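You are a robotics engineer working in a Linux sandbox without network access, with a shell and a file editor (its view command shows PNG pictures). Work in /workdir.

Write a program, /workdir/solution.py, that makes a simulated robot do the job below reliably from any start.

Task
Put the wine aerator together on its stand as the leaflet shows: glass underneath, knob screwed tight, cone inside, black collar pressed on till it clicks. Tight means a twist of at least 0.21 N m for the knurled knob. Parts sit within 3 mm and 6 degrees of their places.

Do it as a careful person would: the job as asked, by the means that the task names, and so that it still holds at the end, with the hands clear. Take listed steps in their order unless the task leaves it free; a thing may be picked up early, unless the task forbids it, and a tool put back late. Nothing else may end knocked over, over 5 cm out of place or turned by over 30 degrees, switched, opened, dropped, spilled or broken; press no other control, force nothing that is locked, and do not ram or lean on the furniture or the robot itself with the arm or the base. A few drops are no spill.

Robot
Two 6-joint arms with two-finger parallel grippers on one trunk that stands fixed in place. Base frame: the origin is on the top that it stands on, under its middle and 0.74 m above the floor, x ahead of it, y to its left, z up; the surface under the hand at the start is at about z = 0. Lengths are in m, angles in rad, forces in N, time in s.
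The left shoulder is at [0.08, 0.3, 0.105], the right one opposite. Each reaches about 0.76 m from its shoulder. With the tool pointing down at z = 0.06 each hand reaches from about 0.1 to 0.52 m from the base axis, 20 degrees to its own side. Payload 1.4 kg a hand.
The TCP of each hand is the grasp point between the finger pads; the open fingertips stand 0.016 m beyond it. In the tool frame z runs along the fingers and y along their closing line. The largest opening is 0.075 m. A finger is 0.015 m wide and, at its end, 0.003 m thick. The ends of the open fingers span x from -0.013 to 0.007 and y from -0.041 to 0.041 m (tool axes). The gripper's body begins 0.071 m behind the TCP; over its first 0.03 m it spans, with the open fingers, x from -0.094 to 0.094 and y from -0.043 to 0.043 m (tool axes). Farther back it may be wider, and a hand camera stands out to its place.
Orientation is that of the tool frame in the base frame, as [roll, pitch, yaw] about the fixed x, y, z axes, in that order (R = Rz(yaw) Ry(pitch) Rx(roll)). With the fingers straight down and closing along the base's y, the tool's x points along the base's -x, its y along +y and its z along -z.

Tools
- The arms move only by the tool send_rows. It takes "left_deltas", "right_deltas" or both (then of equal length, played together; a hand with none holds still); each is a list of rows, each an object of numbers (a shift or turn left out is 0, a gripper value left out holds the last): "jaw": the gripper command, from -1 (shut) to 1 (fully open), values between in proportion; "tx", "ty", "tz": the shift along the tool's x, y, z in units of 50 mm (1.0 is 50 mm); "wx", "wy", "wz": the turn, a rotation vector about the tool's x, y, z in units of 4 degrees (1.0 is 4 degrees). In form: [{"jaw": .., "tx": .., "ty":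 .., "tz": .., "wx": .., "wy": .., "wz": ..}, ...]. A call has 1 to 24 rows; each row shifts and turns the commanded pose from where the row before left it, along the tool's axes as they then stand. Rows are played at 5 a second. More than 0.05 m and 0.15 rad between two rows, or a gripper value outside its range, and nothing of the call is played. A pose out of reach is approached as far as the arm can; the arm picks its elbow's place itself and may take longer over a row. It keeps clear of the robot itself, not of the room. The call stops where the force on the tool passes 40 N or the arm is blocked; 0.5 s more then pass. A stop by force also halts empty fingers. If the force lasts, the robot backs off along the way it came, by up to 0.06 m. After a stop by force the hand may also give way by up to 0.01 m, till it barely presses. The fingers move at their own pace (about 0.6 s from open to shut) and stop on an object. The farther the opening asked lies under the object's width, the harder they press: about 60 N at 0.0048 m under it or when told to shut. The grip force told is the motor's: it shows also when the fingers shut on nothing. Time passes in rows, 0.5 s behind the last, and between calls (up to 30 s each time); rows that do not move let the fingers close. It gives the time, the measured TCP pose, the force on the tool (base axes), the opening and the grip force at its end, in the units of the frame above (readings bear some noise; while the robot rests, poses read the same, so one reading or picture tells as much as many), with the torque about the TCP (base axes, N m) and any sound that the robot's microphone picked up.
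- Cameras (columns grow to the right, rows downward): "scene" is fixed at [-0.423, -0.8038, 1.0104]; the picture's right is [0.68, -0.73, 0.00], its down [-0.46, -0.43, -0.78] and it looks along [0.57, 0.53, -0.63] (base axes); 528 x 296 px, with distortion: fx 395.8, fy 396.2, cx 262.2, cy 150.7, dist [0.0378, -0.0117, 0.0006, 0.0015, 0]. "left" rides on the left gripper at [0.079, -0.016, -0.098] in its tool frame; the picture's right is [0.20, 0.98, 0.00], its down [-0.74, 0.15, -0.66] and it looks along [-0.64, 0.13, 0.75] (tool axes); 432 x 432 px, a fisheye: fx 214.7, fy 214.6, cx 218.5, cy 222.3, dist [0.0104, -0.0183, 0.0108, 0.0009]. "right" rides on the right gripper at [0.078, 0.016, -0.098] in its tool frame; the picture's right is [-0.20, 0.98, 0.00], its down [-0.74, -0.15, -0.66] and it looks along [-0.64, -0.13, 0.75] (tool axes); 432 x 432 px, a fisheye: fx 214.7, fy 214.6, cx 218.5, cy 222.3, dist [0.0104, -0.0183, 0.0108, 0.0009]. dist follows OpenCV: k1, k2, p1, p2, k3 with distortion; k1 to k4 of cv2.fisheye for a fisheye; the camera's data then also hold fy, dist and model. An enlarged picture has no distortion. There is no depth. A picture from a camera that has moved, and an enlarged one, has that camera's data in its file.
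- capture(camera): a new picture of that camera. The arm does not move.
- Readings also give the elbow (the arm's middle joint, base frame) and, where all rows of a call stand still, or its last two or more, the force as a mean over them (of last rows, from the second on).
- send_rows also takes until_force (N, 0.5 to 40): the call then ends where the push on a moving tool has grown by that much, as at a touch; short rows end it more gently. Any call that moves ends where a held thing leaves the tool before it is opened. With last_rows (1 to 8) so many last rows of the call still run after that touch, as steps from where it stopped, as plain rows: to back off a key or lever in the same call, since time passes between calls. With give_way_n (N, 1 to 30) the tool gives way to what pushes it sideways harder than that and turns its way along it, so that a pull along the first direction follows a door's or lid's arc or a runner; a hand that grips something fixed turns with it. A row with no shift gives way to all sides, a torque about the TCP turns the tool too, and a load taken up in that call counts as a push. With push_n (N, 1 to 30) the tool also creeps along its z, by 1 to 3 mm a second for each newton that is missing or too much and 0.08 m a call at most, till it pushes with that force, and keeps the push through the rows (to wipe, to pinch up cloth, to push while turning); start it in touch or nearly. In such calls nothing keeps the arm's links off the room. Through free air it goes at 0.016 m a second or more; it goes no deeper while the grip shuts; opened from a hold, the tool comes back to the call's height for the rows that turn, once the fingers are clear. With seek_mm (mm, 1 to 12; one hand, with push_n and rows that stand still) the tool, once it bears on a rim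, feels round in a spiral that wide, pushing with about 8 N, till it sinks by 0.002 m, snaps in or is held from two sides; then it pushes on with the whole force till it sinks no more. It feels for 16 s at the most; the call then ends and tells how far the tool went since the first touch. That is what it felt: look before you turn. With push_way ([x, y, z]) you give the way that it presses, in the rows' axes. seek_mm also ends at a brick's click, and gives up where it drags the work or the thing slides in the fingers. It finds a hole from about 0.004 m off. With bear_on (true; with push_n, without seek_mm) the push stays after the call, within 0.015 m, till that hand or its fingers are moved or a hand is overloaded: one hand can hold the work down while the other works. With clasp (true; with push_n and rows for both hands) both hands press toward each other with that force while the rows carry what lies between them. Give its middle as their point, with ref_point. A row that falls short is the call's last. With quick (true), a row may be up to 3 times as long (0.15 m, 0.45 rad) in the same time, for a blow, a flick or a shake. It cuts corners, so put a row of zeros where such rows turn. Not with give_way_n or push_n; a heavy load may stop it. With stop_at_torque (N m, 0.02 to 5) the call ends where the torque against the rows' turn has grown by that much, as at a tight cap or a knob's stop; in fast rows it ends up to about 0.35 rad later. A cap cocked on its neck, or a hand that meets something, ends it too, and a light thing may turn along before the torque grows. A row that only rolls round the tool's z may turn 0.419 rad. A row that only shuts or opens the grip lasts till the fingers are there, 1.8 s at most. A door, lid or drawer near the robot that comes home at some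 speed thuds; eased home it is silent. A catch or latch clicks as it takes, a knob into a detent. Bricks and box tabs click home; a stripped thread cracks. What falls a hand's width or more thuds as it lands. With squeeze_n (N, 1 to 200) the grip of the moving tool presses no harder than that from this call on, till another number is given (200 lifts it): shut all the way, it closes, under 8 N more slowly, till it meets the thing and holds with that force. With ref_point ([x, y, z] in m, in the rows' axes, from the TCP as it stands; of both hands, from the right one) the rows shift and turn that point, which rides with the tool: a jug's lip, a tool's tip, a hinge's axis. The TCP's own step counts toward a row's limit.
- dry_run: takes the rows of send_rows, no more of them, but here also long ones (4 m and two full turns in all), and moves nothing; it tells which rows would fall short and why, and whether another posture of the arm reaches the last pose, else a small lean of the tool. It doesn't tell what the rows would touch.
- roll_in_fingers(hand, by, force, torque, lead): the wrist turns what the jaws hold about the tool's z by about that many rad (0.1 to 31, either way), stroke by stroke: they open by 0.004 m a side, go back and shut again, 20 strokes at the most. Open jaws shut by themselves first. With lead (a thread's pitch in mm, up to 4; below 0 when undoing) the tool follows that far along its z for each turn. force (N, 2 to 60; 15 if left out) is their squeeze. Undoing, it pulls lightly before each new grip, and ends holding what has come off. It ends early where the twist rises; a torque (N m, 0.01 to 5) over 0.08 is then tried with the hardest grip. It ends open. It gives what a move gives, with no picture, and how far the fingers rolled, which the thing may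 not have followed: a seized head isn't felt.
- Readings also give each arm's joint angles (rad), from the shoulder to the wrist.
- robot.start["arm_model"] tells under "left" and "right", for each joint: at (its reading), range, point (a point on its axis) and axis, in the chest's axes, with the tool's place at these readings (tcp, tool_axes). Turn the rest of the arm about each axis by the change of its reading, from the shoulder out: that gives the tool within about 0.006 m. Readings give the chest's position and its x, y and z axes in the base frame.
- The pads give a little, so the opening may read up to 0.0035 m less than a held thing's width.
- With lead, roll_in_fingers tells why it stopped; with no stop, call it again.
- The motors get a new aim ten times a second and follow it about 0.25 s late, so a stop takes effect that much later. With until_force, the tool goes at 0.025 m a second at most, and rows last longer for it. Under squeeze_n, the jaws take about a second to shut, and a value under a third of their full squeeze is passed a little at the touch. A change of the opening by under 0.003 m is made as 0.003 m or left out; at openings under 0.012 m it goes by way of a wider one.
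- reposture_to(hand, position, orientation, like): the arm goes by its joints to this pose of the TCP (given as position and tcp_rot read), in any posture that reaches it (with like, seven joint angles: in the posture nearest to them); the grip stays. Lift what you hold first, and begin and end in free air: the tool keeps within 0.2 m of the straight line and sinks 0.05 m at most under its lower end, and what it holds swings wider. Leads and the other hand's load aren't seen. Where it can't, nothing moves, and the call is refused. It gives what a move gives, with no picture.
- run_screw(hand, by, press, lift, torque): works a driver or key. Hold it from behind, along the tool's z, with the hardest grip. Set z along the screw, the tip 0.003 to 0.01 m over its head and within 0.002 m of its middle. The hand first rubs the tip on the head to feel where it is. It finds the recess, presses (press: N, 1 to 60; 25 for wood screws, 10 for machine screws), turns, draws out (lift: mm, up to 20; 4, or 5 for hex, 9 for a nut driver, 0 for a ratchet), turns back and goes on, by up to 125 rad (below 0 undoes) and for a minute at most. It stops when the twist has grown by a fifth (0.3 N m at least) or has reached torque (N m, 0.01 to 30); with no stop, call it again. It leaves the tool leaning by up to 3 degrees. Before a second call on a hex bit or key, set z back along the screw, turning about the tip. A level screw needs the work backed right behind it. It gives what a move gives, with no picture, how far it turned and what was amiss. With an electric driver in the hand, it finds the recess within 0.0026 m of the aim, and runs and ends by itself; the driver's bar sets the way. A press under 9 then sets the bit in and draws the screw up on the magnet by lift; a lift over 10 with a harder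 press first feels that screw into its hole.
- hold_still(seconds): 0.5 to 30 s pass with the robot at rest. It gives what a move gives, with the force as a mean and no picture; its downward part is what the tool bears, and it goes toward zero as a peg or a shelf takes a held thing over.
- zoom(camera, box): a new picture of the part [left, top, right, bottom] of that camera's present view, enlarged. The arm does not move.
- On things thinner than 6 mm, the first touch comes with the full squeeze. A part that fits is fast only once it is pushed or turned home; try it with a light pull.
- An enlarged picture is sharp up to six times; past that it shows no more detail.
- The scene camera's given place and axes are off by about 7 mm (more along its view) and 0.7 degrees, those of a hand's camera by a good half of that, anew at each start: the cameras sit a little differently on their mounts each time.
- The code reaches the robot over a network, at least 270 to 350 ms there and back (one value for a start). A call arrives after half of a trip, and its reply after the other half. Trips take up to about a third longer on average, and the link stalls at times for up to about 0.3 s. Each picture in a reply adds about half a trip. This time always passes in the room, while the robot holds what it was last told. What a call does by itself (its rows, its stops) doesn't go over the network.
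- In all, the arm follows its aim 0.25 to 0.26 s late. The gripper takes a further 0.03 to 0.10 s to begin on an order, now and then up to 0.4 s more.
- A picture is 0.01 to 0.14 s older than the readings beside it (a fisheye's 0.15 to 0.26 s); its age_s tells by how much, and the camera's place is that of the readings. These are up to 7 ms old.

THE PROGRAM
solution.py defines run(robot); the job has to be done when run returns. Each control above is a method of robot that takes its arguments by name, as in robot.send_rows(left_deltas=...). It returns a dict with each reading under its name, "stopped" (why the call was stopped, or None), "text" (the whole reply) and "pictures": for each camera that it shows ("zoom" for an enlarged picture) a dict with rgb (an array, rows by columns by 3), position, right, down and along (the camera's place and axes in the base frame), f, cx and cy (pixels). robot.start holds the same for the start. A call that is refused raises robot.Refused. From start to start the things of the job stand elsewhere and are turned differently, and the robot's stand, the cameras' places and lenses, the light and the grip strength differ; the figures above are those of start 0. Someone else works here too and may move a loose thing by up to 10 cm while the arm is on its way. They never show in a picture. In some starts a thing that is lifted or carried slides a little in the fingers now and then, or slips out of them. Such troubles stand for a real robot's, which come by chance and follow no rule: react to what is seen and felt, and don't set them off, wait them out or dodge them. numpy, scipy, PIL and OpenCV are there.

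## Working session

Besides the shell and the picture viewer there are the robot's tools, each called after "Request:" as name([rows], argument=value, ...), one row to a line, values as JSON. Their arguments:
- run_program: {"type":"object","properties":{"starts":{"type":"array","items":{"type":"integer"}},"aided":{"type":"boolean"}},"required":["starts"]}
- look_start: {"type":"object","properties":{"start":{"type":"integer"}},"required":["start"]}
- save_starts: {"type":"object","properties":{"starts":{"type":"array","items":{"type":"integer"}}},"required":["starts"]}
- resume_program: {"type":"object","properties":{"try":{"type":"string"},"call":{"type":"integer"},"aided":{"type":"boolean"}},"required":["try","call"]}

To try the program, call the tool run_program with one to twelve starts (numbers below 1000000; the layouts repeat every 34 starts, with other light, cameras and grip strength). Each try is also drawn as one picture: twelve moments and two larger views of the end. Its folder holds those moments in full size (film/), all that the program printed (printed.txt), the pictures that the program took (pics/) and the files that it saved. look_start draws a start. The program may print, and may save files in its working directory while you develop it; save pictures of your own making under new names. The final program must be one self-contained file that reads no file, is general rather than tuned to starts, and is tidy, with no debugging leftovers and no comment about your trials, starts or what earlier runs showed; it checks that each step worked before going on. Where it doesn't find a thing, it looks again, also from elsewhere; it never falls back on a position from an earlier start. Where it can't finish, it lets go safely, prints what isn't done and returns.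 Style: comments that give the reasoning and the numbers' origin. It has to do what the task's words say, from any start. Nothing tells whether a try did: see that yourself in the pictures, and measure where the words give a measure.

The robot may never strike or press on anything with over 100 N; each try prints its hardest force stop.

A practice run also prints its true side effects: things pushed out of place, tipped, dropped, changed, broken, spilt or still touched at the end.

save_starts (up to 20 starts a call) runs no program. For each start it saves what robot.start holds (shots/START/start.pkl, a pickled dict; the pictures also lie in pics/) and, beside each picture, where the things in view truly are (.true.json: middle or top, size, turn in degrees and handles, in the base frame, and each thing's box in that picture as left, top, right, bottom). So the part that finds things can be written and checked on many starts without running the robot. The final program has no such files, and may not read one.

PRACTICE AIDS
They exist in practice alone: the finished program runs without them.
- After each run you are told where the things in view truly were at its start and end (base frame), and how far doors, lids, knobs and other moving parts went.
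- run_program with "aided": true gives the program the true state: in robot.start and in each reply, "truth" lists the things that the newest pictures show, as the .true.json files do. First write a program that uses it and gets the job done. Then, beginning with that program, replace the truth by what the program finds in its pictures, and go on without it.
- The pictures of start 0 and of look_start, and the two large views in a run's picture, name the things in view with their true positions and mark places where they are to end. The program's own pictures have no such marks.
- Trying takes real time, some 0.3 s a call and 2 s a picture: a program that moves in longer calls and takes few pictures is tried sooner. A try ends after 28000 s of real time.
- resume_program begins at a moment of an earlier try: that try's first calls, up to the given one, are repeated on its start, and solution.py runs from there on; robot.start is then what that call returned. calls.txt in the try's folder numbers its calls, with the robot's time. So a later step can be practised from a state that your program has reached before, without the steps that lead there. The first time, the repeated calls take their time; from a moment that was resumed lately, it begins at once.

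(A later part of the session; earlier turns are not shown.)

```bash
cd /workdir && cat src/find.py src/spot.py
```

```text
@dataclasses.dataclass
class Trace:
    """What is known of a missing thing."""
    place: np.ndarray = None   # where it was last, if it has been seen at all
    seat: np.ndarray = None    # how it sat on the part that takes it, if it may still be there
    fell: bool = False


@dataclasses.dataclass
class Trial:
    """A guess at what a picture shows, with the belief that would follow from it."""
    merit: float
    name: str
    T: np.ndarray
    belief: dict

    def unlike(self, other):
        axis = 0 if self.name in ("base", "arm") else 2
        return self.name != other.name or self.T[:3, axis] @ other.T[:3, axis] < 0


class Finder(Rig):

    def __init__(self, robot):
        super().__init__(robot)
        self.lost = {name: Trace() for name in SHAPES}

    def lose(self, name):
        """Strike a thing and all on it from the belief, and note where it was last."""
        b = self.belief
        for other in [other for other, parent in b.parent.items() if parent == name]:
            self.lose(other)
        held = b.parent[name] in SIDE
        self.lost[name] = Trace(b.pose(name)[:3, 3], seat_of(name) if held else b.parent[name] and b.local[name], b.parent[name] is not None)
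        b.forget(name)

    def confirm(self, hand, names, P=None, needed=False):
        """Measure things with a hand's camera. Where that fails, all cameras try again, and only then is a thing lost.

        A part that the fingers still feel is never lost: it has slid or swivelled in them, and is searched for more widely."""
        names = list(dict.fromkeys(names))
        for name, seen in self.look(hand, names, P, 1).items():
            if seen is False or (seen is None and needed and name == names[0]):
                felt = name == self.held(hand) and self.grasps(hand)
                if not any(self.look(camera, [name], roam=3 if felt else 1)[name] for camera in (hand, "scene", OTHER[hand])):
                    if not felt:
                        self.lose(name)
                    raise Trouble(f"the {name} is not where it was")

    def panorama(self, camera, P, grain=0.0009):
        """Enlarged pictures of the points P, put together as one, with pixels of about that size at the points.

        Each is exposed for itself, so its colours are brought to those of a plain picture."""
        plain = self.picture(camera)
        C = apply(inv(plain.T), P)
        u = plain.pixels(C)
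        C = C[(abs(C[:, :2]) < 1.2 * C[:, 2:]).all(1) & (u > 0).all(1) & (u < plain.size).all(1)]
        if len(C) < 10:
            return None
        flat = C[:, :2] / C[:, 2:]
        low, span = flat.min(0) - 0.02, np.ptp(flat, axis=0) + 0.04
        f = min(np.clip(np.median(C[:, 2]) / grain, 1.3 * plain.f[0], 6 * plain.f[0]), 1500 / np.sqrt(span.prod()))
        whole = copy.copy(plain)
        whole.f, whole.c, whole.model, whole.size = np.array([f, f]), -low * f, None, (span * f).astype(int)
        x, y = np.meshgrid(*(low[k] + np.arange(whole.size[k], dtype=np.float32) / f for k in (0, 1)))
        at = plain.pixels(np.stack([x, y, np.ones_like(x)], -1)).astype(np.float32)
        ground = cv2.remap(plain.rgb, at, None, cv2.INTER_CUBIC, borderMode=cv2.BORDER_REPLICATE)
        whole.rgb = ground.copy()
        step = span / np.ceil(span * f / (0.9 * plain.size))
        for cell in np.unique(((flat - low) / step).astype(int), axis=0):
            corners = low + (cell + [[-0.05, -0.05], [1.05, 1.05]]) * step
            tile = self.picture(camera, apply(plain.T, np.c_[corners, [1, 1]]))
            if tile.model in (None, "pinhole"):
                k = f / tile.f
                rgba = np.dstack([tile.rgb, np.full(tile.rgb.shape[:2], 255, np.uint8)])
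                rgba = cv2.warpAffine(rgba, np.c_[np.diag(k), whole.c - k * tile.c], tuple(whole.size.tolist()))
                inside = rgba[..., 3] == 255
                if inside.any():
                    new, old = rgba[inside][:, :3], ground[inside]
                    weight = old.sum(1, float) ** 2 * (old.max(1) < 240) + 1e-3
                    whole.rgb[inside] = np.clip(new * (weight @ (old + 1.0)) / (weight @ (new + 1.0)), 0, 255)
        return whole.halved()

    def open_pixels(self, view):
        """Which pixels show neither the robot nor a thing whose place is known."""
        b = self.belief
        ball = unit(np.random.default_rng(0).normal(size=(60, 3)))
        clouds = [apply(T, SHAPES[name].skin) for name, T in self.planner.things(["glass"]).items()]
        rough = [MAST_BALLS[:, :4], *(foot[:, :4] for foot in FOOT_BALLS.values())]
        for hand, s in SIDE.items():
            centres, radii, air = arm_balls(hand, b.joints[hand] + b.correction(hand), self.opening[hand])
            rough.append(np.c_[centres, radii + air][np.linalg.norm(centres - view.T[:3, 3], axis=1) > 0.12])
            clouds += [apply(b.pose(hand), solid.points) for solid in gripper(round(self.opening[hand] * 1000)).solids]
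            clouds.append(np.array([(0.06 + x, 0.3 * s + y, 0.005) for x in (-0.04, 0.04) for y in (-0.105, 0.105)]))
        rough = np.vstack(rough)
        mask = shadow(view, [*clouds, *(rough[:, None, :3] + rough[:, None, 3:] * ball)])
        return cv2.erode((~mask).astype(np.uint8), np.ones((5, 5)), borderValue=0) > 0

    def suppose(self, name, T, camera):
        """Put a thing where a camera has sighted it: its place on the table is then known only through that camera's."""
        b, shape = self.belief, SHAPES[name]
        b.put(name, None, T, on_table(T, 100, 40 * turnable(name, T)))
        ray = unit(T[:3, 3] - b.pose(camera + " camera")[:3, 3])
        # A sighting is as coarse as its grid, and a long thing may be a tenth of its length off along itself.
        across = (np.eye(3) - np.outer(ray, ray)) @ T[:3, :3] * np.maximum(1.2 * search_step(name), 0.1 * (shape.high - shape.low))
        H = np.zeros((6, 6))
        H[:3, :3] = np.linalg.pinv(across @ across.T, 1e-6)
        H[5, 5] = 1 / np.radians(7) ** 2
        b.learn(b.seen_from(name, camera + " camera")[1], H, np.zeros(6))

    def trial(self, view, name, T):
        """Fit a thing near pose T. The merit grows with how well it fits all round, and with how much of it shows."""
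        b, kept = self.belief, copy.deepcopy(vars(self.belief))
        self.suppose(name, T, view.camera)
        merit, lesson, T = self.match(view, name)
        if merit:
            E = outline(view, SHAPES[name], T, self.screens(view.camera, name), 3.0)
            shown = len(E) / len(outline(view, SHAPES[name], T, (), 3.0, -np.inf))
            # Only its tenon and stud tell the column's two ends apart.
            telling = (E[:, 2] > 0.133) | (name != "column")
            merit = (merit / 2 + weakest_support(view, E, T, telling)) * shown ** (0.5 if name == "leaflet" else 1)
            b.learn(*lesson)
        after = dict(vars(b))
        vars(b).update(kept)
        return Trial(merit or 0, name, T, after)

    def identify(self, camera, name, poses, least, tumbled):
        """Enlarge each sighting, and take the one that fits best, if it fits well and a tenth better than anything unlike it."""
        sure = []
        for T in poses:
            view = self.picture(camera, padded(apply(T, SHAPES[name].skin), 0.012 + 3 * search_step(name)))
            trials = [self.trial(view, name, T)]
            if trials[0].merit > 0.5 * least:
                trials += [self.trial(view, *rival) for rival in rivals(name, T, tumbled)]
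            top = max(trials, key=lambda trial: trial.merit)
            if top.name == name and top.merit > max([least] + [1.1 * trial.merit for trial in trials if trial.unlike(top)]):
                sure.append(top)
            self.say("sighted", camera, name, T[:2, 3].round(3), [(round(float(t.merit), 2), t.name) for t in trials])
        if sure:
            vars(self.belief).update(max(sure, key=lambda trial: trial.merit).belief)
            del self.lost[name]

    def scan(self, camera, spots, strictness):
        """Look for the missing things on these spots with one camera."""
        b = self.belief
        if camera in SIDE:
            view = self.picture(camera)
            for name in ("base", "arm", "body", "collar", "column", "dish"):
                if name in b.local:
                    self.measure(view, name)
        view = self.panorama(camera, np.vstack([spots, spots + (0.2 if "leaflet" in self.lost else 0.09) * UP]))
        if view is None:
            return
        tint = tints(view, self.open_pixels(view))
        for name in [name for name in COLOURS if name in self.lost]:
            view.T, tumbled = b.pose(camera + " camera"), self.lost[name].fell or strictness < 0.9
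            poses = sightings(view, self.open_pixels(view), tint, name, RESTS[name][:3 if tumbled else 1], spots)
            self.identify(camera, name, poses, strictness * (0.31 if name in TURNED else 0.18 if name == "glass" else 0.25), tumbled)

    def in_sight(self, camera, joints, P):
        """Which points a camera sees past the robot and the leaflet, with the arms at these joint readings."""
        b, screens = self.belief, [MAST_BALLS[:, :4], *(foot[:, :4] for foot in FOOT_BALLS.values())]
        T = b.pose("scene camera")
        for hand in SIDE:
            q = joints[hand] + b.correction(hand)
            centres, radii, _ = arm_balls(hand, q, 0.075)
            if hand == camera:
                T = fk(hand, q) @ b.local[hand + " camera"]
                radii = np.where(np.linalg.norm(centres - T[:3, 3], axis=1) < 0.06, 0, radii)
            screens.append(np.c_[centres, radii][radii > 0])
        screens = np.vstack(screens)
        C = apply(inv(T), P)
        u = self.lens[camera].pixels(C) / self.lens[camera].size
        seen = (abs(C[:, :2]) < 1.1 * C[:, 2:]).all(1) & (abs(u - 0.5) < 0.47).all(1) & ((C[:, 2] < 0.7) | (camera == "scene"))
        seen[seen] = ~Balls(screens[:, :3], screens[:, 3]).hides(P[seen], T[:3, 3], 0.008)
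        if "leaflet" in b.local:
            back = inv(b.pose("leaflet"))
            seen[seen] = ~SHAPES["leaflet"].hides(apply(back, P[seen]), apply(back, T[:3, 3]), 0.01)
        return seen

    def next_view(self, wanted, fresh):
        """Raise an arm to where its camera, or the scene's past it, sees most of the wanted spots. Gives the hand."""
        options, P = [], SPOTS + 0.02 * UP
        for hand in SIDE:
            for q, cost in zip(*self.planner.lookouts(hand)):
                joints = {**self.belief.joints, hand: q}
                gain = wanted @ self.in_sight(hand, joints, P) + wanted[fresh] @ self.in_sight("scene", joints, P[fresh])
                options.append((gain / (1 + cost) / (1 + 3 * bool(self.held(hand))), hand, q))
        if not options:
            raise Trouble("no arm can be raised to look round")
        _, hand, q = max(options, key=lambda option: option[0])
        now = self.belief.joints[hand]
        if fk(hand, now)[2, 3] < 0.2:
            # With things unseen about, a low hand first goes up and inward, and only then sideways.
            raised = np.r_[now[0], q[1:4], 0, 0]
            if self.planner.clearance(hand, raised[None], 0.075, self.planner.things(), self.belief.joints[OTHER[hand]])[0] > 0.01:
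                self.travel(hand, raised)
        self.travel(hand, q)
        return hand

    def check_seats(self, strictness):
        """A part that was on the stand, or over it, may be in its seat."""
        b = self.belief
        for name, step in STEPS.items():
            if name in self.lost and self.lost[name].seat is not None and step.on in b.local and b.root(step.on) == "base":
                b.put(name, step.on, self.lost[name].seat, play_of(name, [1, 1, 3], [2, 2, 3]))
                if any(self.look(camera, [name], least=0.22 * strictness)[name] for camera in ("scene", *SIDE)):
                    del self.lost[name]
                else:
                    b.forget(name)

    def find_lost(self):
        """Find all that is missing: first from where the cameras are, then from one raised pose after another.

        What was seen before is first looked for within 0.16 m: the 0.1 m that it may be moved, and its own size."""
        if not self.lost:
            return
        b, places = self.belief, [trace.place for trace in self.lost.values()]
        away = np.min([np.zeros(len(SPOTS)) if p is None else np.linalg.norm(SPOTS[:, :2] - p[:2], axis=1) for p in places], 0)
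        wanted, fresh, cameras = 1 / (1 + (away / 0.13) ** 3), np.ones(len(SPOTS), bool), ("scene", *SIDE)
        for k in range(LOOKS):
            strictness = min(1.0, 1.12 - 0.04 * k)
            for camera in cameras:
                seen = self.in_sight(camera, b.joints, SPOTS + 0.02 * UP) & (away < 0.16 + 0.4 * k)
                if self.lost and seen.any():
                    self.scan(camera, SPOTS[cKDTree(SPOTS[seen]).query(SPOTS)[0] < 0.07], strictness)
                wanted[seen & (fresh | (camera != "scene"))] *= 0.2
                fresh &= ~seen | (camera != "scene")
            self.check_seats(strictness)
            self.planner.map_room()
            if not self.lost or k == LOOKS - 1:
                break
            self.planner.floor = 0.09
            try:
                cameras = "scene", self.next_view(wanted / (1 + (np.maximum(outside(self.planner.table, SPOTS), 0) / 0.1) ** 2), fresh)
            finally:
                self.planner.floor = 0
        self.lost.pop("leaflet", None)
        if self.lost:
            raise Trouble(f"not found: {', '.join(self.lost)}")

# How each thing's pixels differ from the bare table's: least and most log brightness, log red and log blue.
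STEEL = ((-1.2, -0.2, -0.04), (1.2, 0.03, 0.4))
COLOURS = {"leaflet": ((-0.35, -0.16, 0.04), (1.2, 0.0, 0.35)), "base": ((-1.9, -0.15, 0.0), (-0.3, 0.03, 0.35)), "body": ((-4, 0.38, -0.3), (0.2, 2.5, 1.2)),
           "arm": ((-2.0, 0.11, -0.38), (0.0, 0.38, 0.12)), "knob": ((-1.2, 0.08, -1.4), (0.6, 0.34, -0.36)),
           "collar": ((-4, -0.15, -0.2), (-0.7, 0.12, 0.3)), "column": STEEL, "dish": STEEL, "sieve": STEEL, "cone": ((-0.6, -0.2, -0.04), (1.2, 0.03, 0.3)),
           "glass": ((-0.6, -0.035, -0.05), (0.1, 0.035, 0.05))}
# Turned end for end about its middle or about these points, much of a long thing looks as before.
PIVOTS = {"base": [(0.04, 0, 0)], "column": [(0, 0, 0.065)], "arm": [(0.09, 0, 0)], "body": [], "glass": [], "collar": []}


def table_grid(step):
    """Points of the table's plane on which a thing of the job can stand: round the front of the robot, a little beyond its reach."""
    x, y = np.meshgrid(np.arange(-0.15, 0.87, step), np.arange(-0.78, 0.78, step))
    return np.stack([x, y, 0 * x], -1)[np.hypot(x - 0.06, abs(y) - 0.3) < 0.8]


SPOTS = table_grid(0.03)


def turnable(name, T):
    """Whether it shows how a thing in this pose is turned on the table."""
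    return name in TURNED or abs(T[2, 2]) < 0.99


def shadow(view, clouds):
    """Which pixels lie within the convex outline of one of these clouds of points."""
    mask = np.zeros(view.rgb.shape[:2], np.uint8)
    for P in clouds:
        C = apply(inv(view.T), P)
        if (C[:, 2] > 0.02).sum() > 2:
            cv2.fillConvexPoly(mask, cv2.convexHull(view.pixels(C[C[:, 2] > 0.02]).astype(np.int32)), 1)
    return mask > 0


def sample(view, image, P):
    """An image's values at points, and those of its border for points outside."""
    u = np.clip(view.project(P) + 0.5, 0, view.size - 1).astype(int)
    return image[u[..., 1], u[..., 0]]


def tints(view, free):
    """For each pixel the logarithms of its brightness, of its red and of its blue, each against the bare table's there."""
    a = np.log(cv2.GaussianBlur(view.rgb, (0, 0), 0.6) + np.float32(6)) @ np.float32([[0, 1, 0], [1, -1, -1], [0, 0, 1]])
    near = SPOTS[np.argsort(np.linalg.norm(SPOTS - [0.27, 0, 0], axis=1))]
    near = near[sample(view, free, near)][:150]
    a -= np.median(sample(view, a, near), 0) if len(near) else 0
    bare = (free & (abs(a) < [0.7, 0.04, 0.05]).all(2)).astype(np.float32)
    small = cv2.resize(np.dstack([a[..., 0] * bare, bare]), None, fx=1 / 4, fy=1 / 4, interpolation=cv2.INTER_AREA)
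    light = cv2.resize(cv2.GaussianBlur(small, (0, 0), 5), tuple(view.size.tolist()))
    a[..., 0] -= light[..., 0] / (light[..., 1] + 0.001)
    return a


def facing(name, poses, eye):
    """Round things, turned about their own axis so that they all show the eye the same side."""
    if name in TURNED:
        return poses
    to = apply(inv(poses), eye[None])[:, 0]
    return poses @ turn(2, np.arctan2(to[:, 1], to[:, 0]))


@functools.cache
def swatch(name):
    """Points at which a thing's colour is sampled: just under its skin, or on the leaflet's face."""
    rng, shape = np.random.default_rng(0), SHAPES[name]
    if name == "leaflet":
        a, b, _, d = np.array(BOARD) / 1000
        return a + np.array(list(itertools.product(np.linspace(0.03, 0.97, 6), repeat=2))) @ [b - a, d - a]
    P = rng.uniform(shape.low, shape.high, (2000, 3))
    return P[abs(shape.distance(P) + 0.002) < 0.002][:30]


def search_step(name):
    return np.prod(SHAPES[name].high - SHAPES[name].low) ** (1 / 3) / 9


def stands_alone(view, free, tint, like, name, T):
    """Whether there is mostly bare table round a part, as there isn't round a skirting board or a table's leg.

    Behind the leaflet there may be anything, only not more of its white."""
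    P, step = apply(T, SHAPES[name].skin), min(search_step(name), 0.015)
    inner, outer = (shadow(view, [padded(P, k * step)]) for k in (1.5, 4))
    ring = outer & ~inner & free
    return ring.any() and (like[ring].mean() < 0.15 if name == "leaflet" else (abs(tint[ring]) < [0.8, 0.05, 0.06]).all(1).mean() > 0.65)


def sightings(view, free, tint, name, rests, wanted):
    """The likeliest poses of a thing on the wanted spots: first by how much of it has its colours, then also by its edges."""
    shape, eye, step = SHAPES[name], view.T[:3, 3], search_step(name)
    low, high = COLOURS[name]
    odd = (abs(tint) > [0.12, 0.04, 0.05]).any(2) | shape.clear
    like = free & odd & ((tint > low) & (tint < high)).all(2)
    pixels = step * view.f[0] / np.median(np.linalg.norm(wanted - eye, axis=1))
    patchy = cv2.blur(like.astype(np.float32), (int(6 * pixels) | 1,) * 2) > 0.1
    spots = table_grid(step)
    spots = spots[cKDTree(wanted).query(spots)[0] < 0.03 + 3 * step]
    found = []
    for rest in rests:
        P = spots[sample(view, patchy, spots + apply(rest, shape.middle))]
        n = int(5 * shape.radius / step) if turnable(name, rest) else 1
        for T in turn(2, np.arange(n) * 2 * np.pi / n) @ rest:
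            shown, share = sample(view, np.dstack([free, like]), P[:, None] + apply(T, swatch(name))).mean(1).T
            good = (shown > (0.4 if name == "leaflet" else 0.7)) & (share > 0.5 * shown)
            if name == "leaflet":
                good &= unit(eye - P) @ T[:3, :3] @ [0, -0.89, 0.45] > 0.3
            found.append((moved_by(T, P[good]), share[good] / shown[good]))
    poses, score = map(np.concatenate, zip(*found))
    if not len(poses):
        return []
    poses = facing(name, poses, eye)
    score *= shape.distance(apply(inv(poses), [(0, 0, 0.01), (0.06, 0.3, 0.01), (0.06, -0.3, 0.01)])).min(1) > 0.02
    eyes = apply(inv(poses), eye[None])[:, 0]
    sides = np.unique(np.rint(3 * unit(eyes - shape.middle)), axis=0, return_inverse=True)[1]
    for side in np.unique(sides):
        group = sides == side
        E = visible_edges(shape, eyes[group].mean(0), step)
        score[group] *= edge_scores(view, E, poses[group], float(np.clip(2 ** np.round(np.log2(pixels / 2)), 1, 16)))
    ends = apply(poses, [shape.low, shape.high] * np.array([name in TURNED, name == "leaflet", 1]))
    best, least = [], 0.02
    for _ in range(12):
        i = score.argmax()
        if score[i] > least and len(best) < 3 and stands_alone(view, free, tint, like, name, poses[i]):
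            best.append(poses[i])
            least = max(least, 0.6 * score[i])
        score[np.linalg.norm(ends - ends[i], axis=2).max(1) < 2 * step + 0.5 * shape.radius] = 0
    return best


def rivals(name, T, tumbled):
    """What else a sighting could be: the column end for end, the dish for the sieve, a fallen part the other way up."""
    if turnable(name, T):
        pivots = apply(T, [SHAPES[name].middle, *PIVOTS[name]]) if name in PIVOTS else []
        return [(name, pose(p=p) @ turn(2, np.pi) @ pose(p=-p) @ T) for p in pivots]
    kinds = ("dish", "sieve") if name in ("dish", "sieve") else (name,)
    return [(kind, moved_by(rest, T[:3, 3] * [1, 1, 0])) for kind in kinds for rest in RESTS[kind][:3 if tumbled else 1]
            if not turnable(kind, rest) and (kind != name or rest[2, 2] * T[2, 2] < 0)]
```

```bash
cd /workdir && cat src/rig.py src/belief.py src/spec.py src/parts.py
```

```text
class Trouble(Exception):
    """A step did not go as planned; the job takes stock and goes on from what it then sees."""


class Rig:
    """The robot's arms and cameras, tied to the belief."""

    def __init__(self, robot):
        self.robot, self.belief, self.opening, self.grip, self.heard = robot, Belief(), {}, {}, ""
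        self.read(robot.start)
        self.planner = Planner(self.belief)
        self.aim = {hand: read_pose(robot.start, hand) for hand in SIDE}
        self.lens = {camera: View(picture) for camera, picture in robot.start["pictures"].items()}
        T = self.lens["scene"].T
        self.belief.put("scene camera", None, T, spread(np.array([7, 7, 14]), 0.7))
        for hand in SIDE:
            self.belief.put(hand + " camera", hand, MOUNT[hand], spread(3.5, 0.35))

    def read(self, reply):
        self.reply = reply
        for hand in SIDE:
            q, finer = read_joints(reply, hand), ik(hand, read_pose(reply, hand))[0]
            self.belief.moved(hand, finer if abs(finer - q).max() < 0.02 else q)
            self.opening[hand] = reply[hand + "_gripper_width"]

    def call(self, control, **arguments):
        try:
            reply = getattr(self.robot, control)(**arguments)
        except self.robot.Refused as refusal:
            raise Trouble(f"{control} was refused: {refusal}")
        self.heard += "".join(row for row in reply["text"].splitlines() if row.startswith("heard"))
        return reply

    def held(self, hand):
        return next((name for name in PARTS if self.belief.parent.get(name) == hand), None)

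    def grasps(self, hand):
        """The pads give, so the opening reads up to 3.5 mm under the part's width."""
        return -0.005 < self.opening[hand] - self.grip[hand].width < 0.003

    # ---- moving

    def send(self, hand, rows, **options):
        for i in range(0, len(rows), 24):
            self.read(self.call("send_rows", **{hand + "_deltas": rows[i:i + 24]}, **options))
            if self.reply["stopped"]:
                self.aim[hand] = read_pose(self.reply, hand)
                raise Trouble(f"the {hand} arm stopped: {self.reply['stopped']}")
            # The robot's own guard holds a row back without stopping the call. A few millimetres of tremble don't matter.
            short = re.search(r"would meet.*?short by ([.\d]+) m", self.reply["text"])
            if short and float(short[1]) > 0.007:
                self.aim[hand] = read_pose(self.reply, hand)
                self.planner.barred[hand].append(self.belief.joints[hand])
                raise Trouble(f"the {hand} arm comes too near the robot itself")

    def play(self, hand, Q):
        """Command these joint readings one after the other, as rows of at most 0.035 m and 0.12 rad."""
        rows = []
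        for goal in fk(hand, Q):
            for T in line(self.aim[hand], goal, 0.035, 0.12):
                D = inv(self.aim[hand]) @ T
                steps = np.r_[D[:3, 3] / 0.05, rotvec(D[:3, :3]) / np.radians(4)]
                rows.append(dict(zip(("tx", "ty", "tz", "wx", "wy", "wz"), steps.tolist())))
                self.aim[hand] = T
        self.send(hand, rows)

    def jaws(self, hand, opening, squeeze=200):
        self.send(hand, [{"jaw": float(np.clip(opening / 0.0375 - 1, -1, 1))}], squeeze_n=squeeze)

    def shaken(self, hand, Q, swing=0.9):
        """Joint waypoints with a tremble that lifts the joints' friction, dying away at the last one."""
        reach = np.linalg.norm(fk(hand, Q[-1])[:2, 3] - [0.06, 0.3 * SIDE[hand]])
        band = np.array([0.005, 0.002 + 0.031 * reach, -0.0115, 0.012, 0.010, 0.0085])
        size = np.r_[np.full(len(Q) - 1, swing), np.linspace(1.85, 0.4, 12), 0]
        Q = np.vstack([Q, np.tile(Q[-1], (12, 1))])
        return Q + (size * (-1) ** np.arange(len(Q)))[:, None] * band

    def anchor(self, hand):
        """At rest in free air the tool hangs where its command puts it, so the reading tells the command's sag."""
        now = read_pose(self.reply, hand)
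        d = between(self.aim[hand], now)
        self.aim[hand] = nudge(self.aim[hand], d * (0.4 if np.linalg.norm(d[:3]) < 0.002 else 0.8), self.aim[hand][:3, 3])

    def ease(self, hand, T, step=0.008, free=True, bias=0):
        """Go straight to a true tool pose, to about half a millimetre."""
        q = np.clip(self.planner.solve(hand, T)[0], Q_LOW + 0.02, Q_HIGH - 0.02)
        if np.linalg.norm(between(fk(hand, q + self.belief.correction(hand)), T)[:3]) > 0.02:
            raise Trouble(f"a pose is out of the {hand} arm's reach")
        self.play(hand, self.shaken(hand, ik(hand, line(self.aim[hand], fk(hand, q + bias), step, 0.05))[0]))
        if free:
            self.anchor(hand)

    def travel(self, hand, q):
        """Go round everything to these joint readings."""
        name = self.held(hand)
        load = None if name is None else balls((apply(self.belief.local[name], SHAPES[name].skin), 3, 4))
        way = self.planner.path(hand, self.belief.joints[hand], q, self.opening[hand], load)
        if way is None:
            raise Trouble(f"the {hand} arm finds no free path")
        Q = []
        for a, b in zip(way, way[1:]):
            tips = fk(hand, np.linspace(a, b, 9))[:, :3, 3]
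            n = int(max(np.linalg.norm(np.diff(tips, axis=0), axis=1).sum() / 0.022, abs(b - a).max() / 0.07)) + 2
            u = np.linspace(0, 1, n + 1)[1:, None]
            Q += [*(a + (b - a) * (u - 0.6 * np.sin(2 * np.pi * u) / (2 * np.pi))), b]
        self.play(hand, np.vstack([Q, self.shaken(hand, q[None])]))
        self.anchor(hand)

    # ---- looking

    def blank(self, camera):
        """The camera's view as it is believed to stand, without a new picture."""
        view = copy.copy(self.lens[camera])
        view.T = self.belief.pose(camera + " camera")
        view.camera = camera
        return view

    def picture(self, camera, P=None):
        """A new picture, enlarged so that it just holds the points P if they are given."""
        view = self.blank(camera)
        box = None if P is None else view.box(P)
        if box is None:
            picture = self.call("capture", camera=camera)["pictures"][camera]
        else:
            picture = self.call("zoom", camera=camera, box=box)["pictures"]["zoom"]
        new = View(picture)
        new.T, new.camera = view.T, camera
        return new

    def screens(self, camera, name):
        """What may hide a thing from a camera: shape, pose and slack."""
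        b = self.belief
        found = [(SHAPES[other], b.pose(other), -0.0003) for other in SHAPES if other in b.local and other != name]
        rough = [MAST_BALLS[:, :4], *(foot[:, :4] for foot in FOOT_BALLS.values())]
        for hand in SIDE:
            found.append((gripper(round(self.opening[hand] * 1000)), b.pose(hand), 0.0006 if hand == camera else 0.002))
            if hand != camera:
                centres, radii, _ = arm_balls(hand, b.joints[hand] + b.correction(hand), self.opening[hand])
                rough.append(np.c_[centres, radii][radii > 0.015])
        rough = np.vstack(rough)
        return found + [(Balls(rough[:, :3], rough[:, 3]), np.eye(4), 0.0)]

    def match(self, view, name, shape=None):
        """Fit a thing in a picture. Gives how good the fit is (None: out of sight) and what the belief could learn from it."""
        b, frame = self.belief, view.camera + " camera"
        view.T = b.pose(frame)
        T0, D = b.seen_from(name, frame)
        screens = self.screens(view.camera, name) if shape is None else ()
        shape = shape or SHAPES[name]
        E = outline(view, shape, T0, screens)
        if len(E) < 25:
            return None, None, T0
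        P = apply(T0, E[:, :3])
        if name in SHAPES:
            # A thing that is 1 % smaller than its model seems 1 % farther away.
            ray = P.mean(0) - view.T[:3, 3]
            T0, D[:3, b.slot[name + " size"]] = moved_by(T0, b.error[name + " size"] * ray), ray[:, None]
        floor = fit_floor(view, P, T0[:3, 3]) * {"glass": 5, "leaflet": 60}.get(name, 1)
        cov = D @ b.P @ D.T + floor + spread(0.3, 0.3)
        T, H, quality = locate(view, shape, T0, cov, screens)
        x, info = between(T0, T), np.linalg.inv(cov)
        self.note(view, name, T0, T, quality, x @ info @ x, len(E), cov)
        soften = np.linalg.inv(np.eye(6) + H @ floor)
        return quality * (x @ info @ x < 30), (D, soften @ H, soften @ (H + info) @ x), T

    def pushed(self, name, mm):
        """Allow that a thing on the table has been pushed a little, and turned by as many degrees."""
        if self.belief.parent[name] is None:
            self.belief.loosen(name, on_table(self.belief.pose(name), mm, mm * (name in TURNED), 0))

    def jolted(self, name, mm, degrees):
        """Allow that a part has shifted in the fingers or in its seat."""
        grip = self.grip.get(self.belief.parent[name])
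        self.belief.loosen(name, grip.play(mm, degrees) if grip else play_of(name, mm, degrees))

    def measure(self, view, name, roam=0, least=GOOD_FIT):
        """Learn from a thing's fit if that is good. With roam, a fit in doubt has to stand against the best one nearby."""
        b = self.belief
        quality, lesson, _ = self.match(view, name)
        if quality is None:
            return None
        if roam and quality < SURE_FIT:
            kept = b.P.copy()
            self.pushed(b.root(name), 8 if b.parent[name] is None else 4)
            if b.parent[name] is not None:
                self.jolted(name, 4 * roam, 6 * roam)
            rival = self.match(view, name)
            if (rival[0] or 0) > 1.25 * max(quality, GOOD_FIT):
                quality, lesson, _ = rival
            else:
                b.P = kept
        if quality >= least:
            b.learn(*lesson)
        return bool(quality >= least)

    def note(self, *a):
        pass

    def look(self, camera, names, P=None, roam=0, least=GOOD_FIT):
        """Measure things in one picture of the points P, or of the first thing as a whole."""
        view = self.blank(camera)
        T = self.belief.pose(names[0])
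        E = outline(view, SHAPES[names[0]], T, self.screens(camera, names[0]), 2.0 if camera in SIDE else 0.7)
        if len(E) < 12:
            return dict.fromkeys(names)
        P = apply(T, E[:, :3]) if P is None else P
        doubt = self.belief.doubt(names[0], camera + " camera")[:3, :3]
        margin = 0.007 * max(roam, 1) + 2.5 * np.sqrt(np.trace(doubt) / 2)
        view = self.picture(camera, padded(P, margin))
        return {name: self.measure(view, name, roam, least) for name in names}

    def look_aside(self, hand, names, P=None):
        """Measure things with the two cameras that don't ride on this hand: they see what it can only judge by size."""
        for camera in ("scene", OTHER[hand]):
            self.look(camera, names, P)

    def find_fingers(self, hand):
        """The open fingers in a hand's picture tell how its camera sits on the mount."""
        quality, lesson, _ = self.match(self.picture(hand), hand, gripper(round(self.opening[hand] * 1000), True))
        if (quality or 0) >= GOOD_FIT:
            self.belief.learn(*lesson)

    def say(self, *a):
        pass

def spread(mm, degrees):
    """A covariance of shifts and turns from their standard deviations, one or three of each."""
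    return np.diag(np.r_[np.broadcast_to(mm, 3) / 1000, np.radians(np.broadcast_to(degrees, 3))] ** 2)


class Belief:
    """One Kalman filter over all that is uncertain: the cameras' mounts, the arms' joints and the things.

    Each frame has a pose in its parent (None is the table) and six error states; an arm has six for its
    joints' offsets and six for their play. As all share one covariance, an error that is common to a held
    part and its seat drops out of the move between them."""

    def __init__(self):
        self.parent, self.local, self.joints = {}, {}, {}
        self.error = {hand + kind: np.zeros(6) for hand in SIDE for kind in (" offset", " play")}
        self.error.update({name + " size": np.zeros(1) for name in SHAPES})
        widths = dict.fromkeys(["scene camera", "left camera", "right camera", *SHAPES], 6) | {name: len(x) for name, x in self.error.items()}
        self.slot = {name: slice(end - widths[name], end) for name, end in zip(widths, itertools.accumulate(widths.values()))}
        self.P = np.zeros((sum(widths.values()),) * 2)
        for hand in SIDE:
            self.redraw(hand + " offset", np.diag([0.03] * 5 + [0.05]) ** 2)
            self.relax(hand)
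        for name in SHAPES:
            self.redraw(name + " size", SIZE ** 2)

    def loosen(self, name, cov):
        self.P[self.slot[name], self.slot[name]] += cov

    def redraw(self, name, cov):
        """Drop all that was learnt of these states."""
        self.P[self.slot[name]] = self.P[:, self.slot[name]] = 0
        self.loosen(name, cov)
        if name in self.error:
            self.error[name][:] = 0

    def put(self, name, parent, T, cov):
        self.parent[name], self.local[name] = parent, T
        self.redraw(name, cov)

    def forget(self, name):
        self.parent.pop(name, None)
        self.local.pop(name, None)

    def correction(self, hand):
        return self.error[hand + " offset"] + self.error[hand + " play"]

    def frame(self, name):
        """A frame's pose, and the twists by which it moves with each state."""
        if name is None or name in SIDE:
            J = np.zeros((6, len(self.P)))
            if name is None:
                return np.eye(4), J
            q = self.joints[name] + self.correction(name)
            J[:, self.slot[name + " offset"]] = J[:, self.slot[name + " play"]] = joint_twists(name, q)
            return fk(name, q), J
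        T, J = self.frame(self.parent[name])
        T = T @ self.local[name]
        J[:, self.slot[name]] += own_twists(T)
        return T, J

    def pose(self, name):
        return self.frame(name)[0]

    def seen_from(self, name, other):
        """A frame's pose, and its shift and turn against another frame for each state."""
        T, J = self.frame(name)
        return T, about(T[:3, 3]) @ (J - self.frame(other)[1])

    def doubt(self, name, other):
        D = self.seen_from(name, other)[1]
        return D @ self.P @ D.T

    def moved(self, hand, q):
        """Take new joint readings. The play is drawn anew as a joint turns; sag makes the offsets drift."""
        travel = abs(q - self.joints.get(hand, q))
        self.joints[hand] = q
        s, keep = self.slot[hand + " play"], np.exp(-np.maximum(travel - 0.001, 0) / 0.08)
        self.error[hand + " play"] *= keep
        self.P[s] *= keep[:, None]
        self.P[:, s] *= keep
        self.loosen(hand + " play", np.diag(1 - keep ** 2) * PLAY ** 2)
        self.loosen(hand + " offset", np.eye(6) * DRIFT ** 2 * min(np.linalg.norm(travel), 1))

    def relax(self, hand, size=PLAY):
        """Draw the play anew: under load the links give way beyond what the motors read, and spring back after."""
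        self.redraw(hand + " play", np.eye(6) * size ** 2)

    def root(self, name):
        """The thing on the table or in a hand that this one rides on."""
        return self.root(self.parent[name]) if self.parent[name] in SHAPES else name

    def learn(self, D, H, g):
        """Take a measurement of D x in information form: its cost is x' D' H D x / 2 - g' D x."""
        K = self.P @ D.T @ np.linalg.inv(np.eye(len(H)) + H @ D @ self.P @ D.T)
        x = K @ g
        self.P -= K @ H @ D @ self.P
        self.P = (self.P + self.P.T) / 2
        for name, s in self.slot.items():
            if name in self.error:
                self.error[name] += x[s]
            elif name in self.local:
                self.local[name] = self.local[name] @ pose(rot(x[s][3:]), x[s][:3])

BOARD = [(-210, -96.5, 0), (210, -96.5, 0), (210, 38, 265), (-210, 38, 265)]
SHAPES = {**PARTS, "leaflet": Shape(Hull(BOARD + [(-210, 96.5, 0), (210, 96.5, 0)], list(zip(BOARD, np.roll(BOARD, 1, 0)))))}

PLAY, DRIFT, SIZE = 0.002, 0.004, 0.008


@dataclasses.dataclass
class Step:
    """How a part is held and where it goes; lengths in mm."""
    on: str            # the part that takes it
    seat: tuple        # its place in that part's frame
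    depth: float       # how far above the seat it is clear of that part
    bites: list        # where the pads go: the point between them, the part's width there, and turns about its axis in degrees
    pad: float         # how far beyond the TCP such a point lies
    squeeze: float     # N
    ways: int = 0      # in how many turns about its axis it looks the same; 0 for a round one
    free: float = 0    # how much of the depth it only passes round a thin stud or stem


STEPS = {
    "dish": Step("base", (40, 0, 20), 6, [((0, 0, 15), 60, [0])], 10, 30),
    "glass": Step("dish", (0, 0, 4), 13, [((0, 0, 48), 49.6, [0])], 2, 20),
    "column": Step("base", (-50, 0, 20), 40, [((0, 0, 90), 20, [0]), ((0, 0, 115), 20, [0])], 11, 60, 4),
    "arm": Step("column", (0, 0, 130), 29, [((0, 0, 12), 34, [0, 180]), ((35, 0, 11.5), 23.8, [0, 180]),
                                            ((90, 0, 12), 51.2, [-40, -20, 0, 20, 40, 140, 160, 180, 200, 220])], 10, 50, 1, 14),
    "knob": Step("column", (0, 0, 153), 6, [((0, 0, 14), 32, [0])], 9, 40),
    "body": Step("arm", (90, 0, -33.8), 50.2, [((0, 0, 70), 46, [0])], 4, 40),
    "cone": Step("body", (0, 0, 54), 32, [((0, 0, 39), 12, [0])], 9, 20),
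    "collar": Step("body", (0, 0, 78.5), 20.5, [((0, 0, 24), 56.2, [0])], 2, 60, 0, 13),
    "sieve": Step("collar", (0, 0, 32.1), 11.9, [((0, 0, 21), 56.6, [0])], 10, 30),
}
KNOB_HOME, PITCH = 0.146, 0.00125
TIGHT = 0.34
HOLD_DOWN = 8
PRESS = 32
STIFFNESS = np.array([80, 80, 80, 10, 10, 7])
STAND_OFF = 0.075
GOOD_FIT, SURE_FIT = 0.17, 0.3
MOUNT = {"left": pose(rot([-0.5997, -0.488, 1.3037]), [0.0786, -0.0163, -0.0973]),
         "right": pose(rot([-0.515, -0.6325, 1.6898]), [0.0787, 0.0163, -0.0985])}
HOVER = 0.018
PECKS = ((0, 0, 0), (0, 0, 0), (-1.3, 0, 1.3), (1.3, 0, -1.3), (0, 1.2, 1.3), (0, -1.2, -1.3), (-2.5, 0, 0), (2.5, 0, 0))
MOST_TROUBLES = 10
LOOKS = 10


TURNED = ("leaflet", "base", "column", "arm")


def seat_of(name):
    return shift(*np.array(STEPS[name].seat) / 1000)


def play_of(name, mm, degrees):
    """A covariance for a part's pose; a round part's turn about its axis means nothing and is left alone."""
    return spread(mm, degrees * np.array([1, 1, name not in STEPS or STEPS[name].ways > 0]))


def resting(name, tilts):
    """Poses in which a thing lies on the table, tipped about its y axis by these degrees, with its middle over the origin."""
    shape = SHAPES[name]
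    poses = turn(1, -np.radians(tilts)) @ pose(p=-shape.middle)
    lowest = apply(poses, shape.edges(np.array([1.0, 0, 0]), 0.002)[:, :3])[..., 2].min(1)
    return pose(p=-lowest[:, None] * UP) @ poses


RESTS = {name: resting(name, tilts) for name, tilts in {
    "dish": [0, 180], "glass": [0, 88], "column": [90, 0], "arm": [0], "knob": [0, 180, 90], "body": [0, 80.5, 180],
    "cone": [0, 107], "collar": [0, 90, 180], "sieve": [0, 180]}.items()}
RESTS.update({"base": np.eye(4)[None], "leaflet": np.eye(4)[None]})


def on_table(T, mm, degrees, lift=0.3):
    """A covariance, in its own axes, for a thing at pose T that may have slid and turned on the table."""
    R = np.kron(np.eye(2), T[:3, :3])
    return R.T @ spread([mm, mm, lift], [lift, lift, degrees]) @ R

PARTS = {
    "base": Shape(
        Lathe([(0, 3), (55, 3), (55, 19.2), (54.2, 20), (0, 20)], box=(35, 0)),
        Lathe([(10.3, 20), (16, 20), (16, 60), (12.5, 60), (10.3, 57.8)], at=(-50, 0, 0), box=(0, 0)),
        Lathe([(30.6, 20), (35, 20), (35, 26), (32.5, 26), (30.6, 23.8)], at=(40, 0, 0))),
    "dish": Shape(Lathe([(0, 0), (28.5, 0), (30, 1.5), (30, 17), (27.5, 17), (26, 15.5), (26, 4), (0, 4)])),
    "glass": Shape(Lathe([(0, 0), (23.2, 0), (25.9, 74), (24, 74, 0), (21.5, 6, 0), (0, 6)]), clear=True),
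    "column": Shape(
        Lathe([(0, 0), (8.6, 0), (10, 1.4), (10, 130), (7, 130), (7, 144), (5.8, 145), (0, 145)], box=(0, 0)),
        Lathe([(0, 145), (4, 145), (4, 157.8), (3, 159), (0, 159)])),
    "arm": Shape(
        Lathe([(8.7, 0), (17, 0), (17, 16.4), (8.7, 16.4), (7.2, 15), (7.2, 1.6)], box=(0, 0)),
        Lathe([(0, 0), (11.9, 0), (11.9, 15.3), (0, 15.3)], at=(42, 0, 0), box=(15, 0)),
        Lathe([(15.1, 0), (25.6, 0), (25.6, 16.4), (17.1, 16.4), (15.1, 14.5)], at=(90, 0, 0))),
    "knob": Shape(Lathe([(0, 0), (11, 0), (11, 6), (16, 6), (16, 19.5), (14, 22), (0, 22)])),
    "body": Shape(Lathe([(0, 0), (14, 0), (14.8, 1), (14.8, 49.7), (23, 49.7), (23, 86), (21, 86), (19, 84), (19, 54.5), (0, 54.5)])),
    "cone": Shape(Lathe([(0, 0), (15.6, 0), (18, 2.4), (18, 4), (6, 14), (6, 43), (4, 45), (0, 45)])),
    "collar": Shape(Lathe([(25.4, 0), (28.3, 0), (28.3, 44), (26.6, 44), (25, 42.4), (25, 20), (19, 16), (19, 8), (23.3, 8), (23.3, 2.7)])),
    "sieve": Shape(Lathe([(0, 0), (20.6, 0), (24.6, 5), (24.6, 11.9), (28.3, 11.9), (28.3, 23), (23.6, 23), (21.5, 21), (21.5, 5.6), (0, 5.6)])),
}
```

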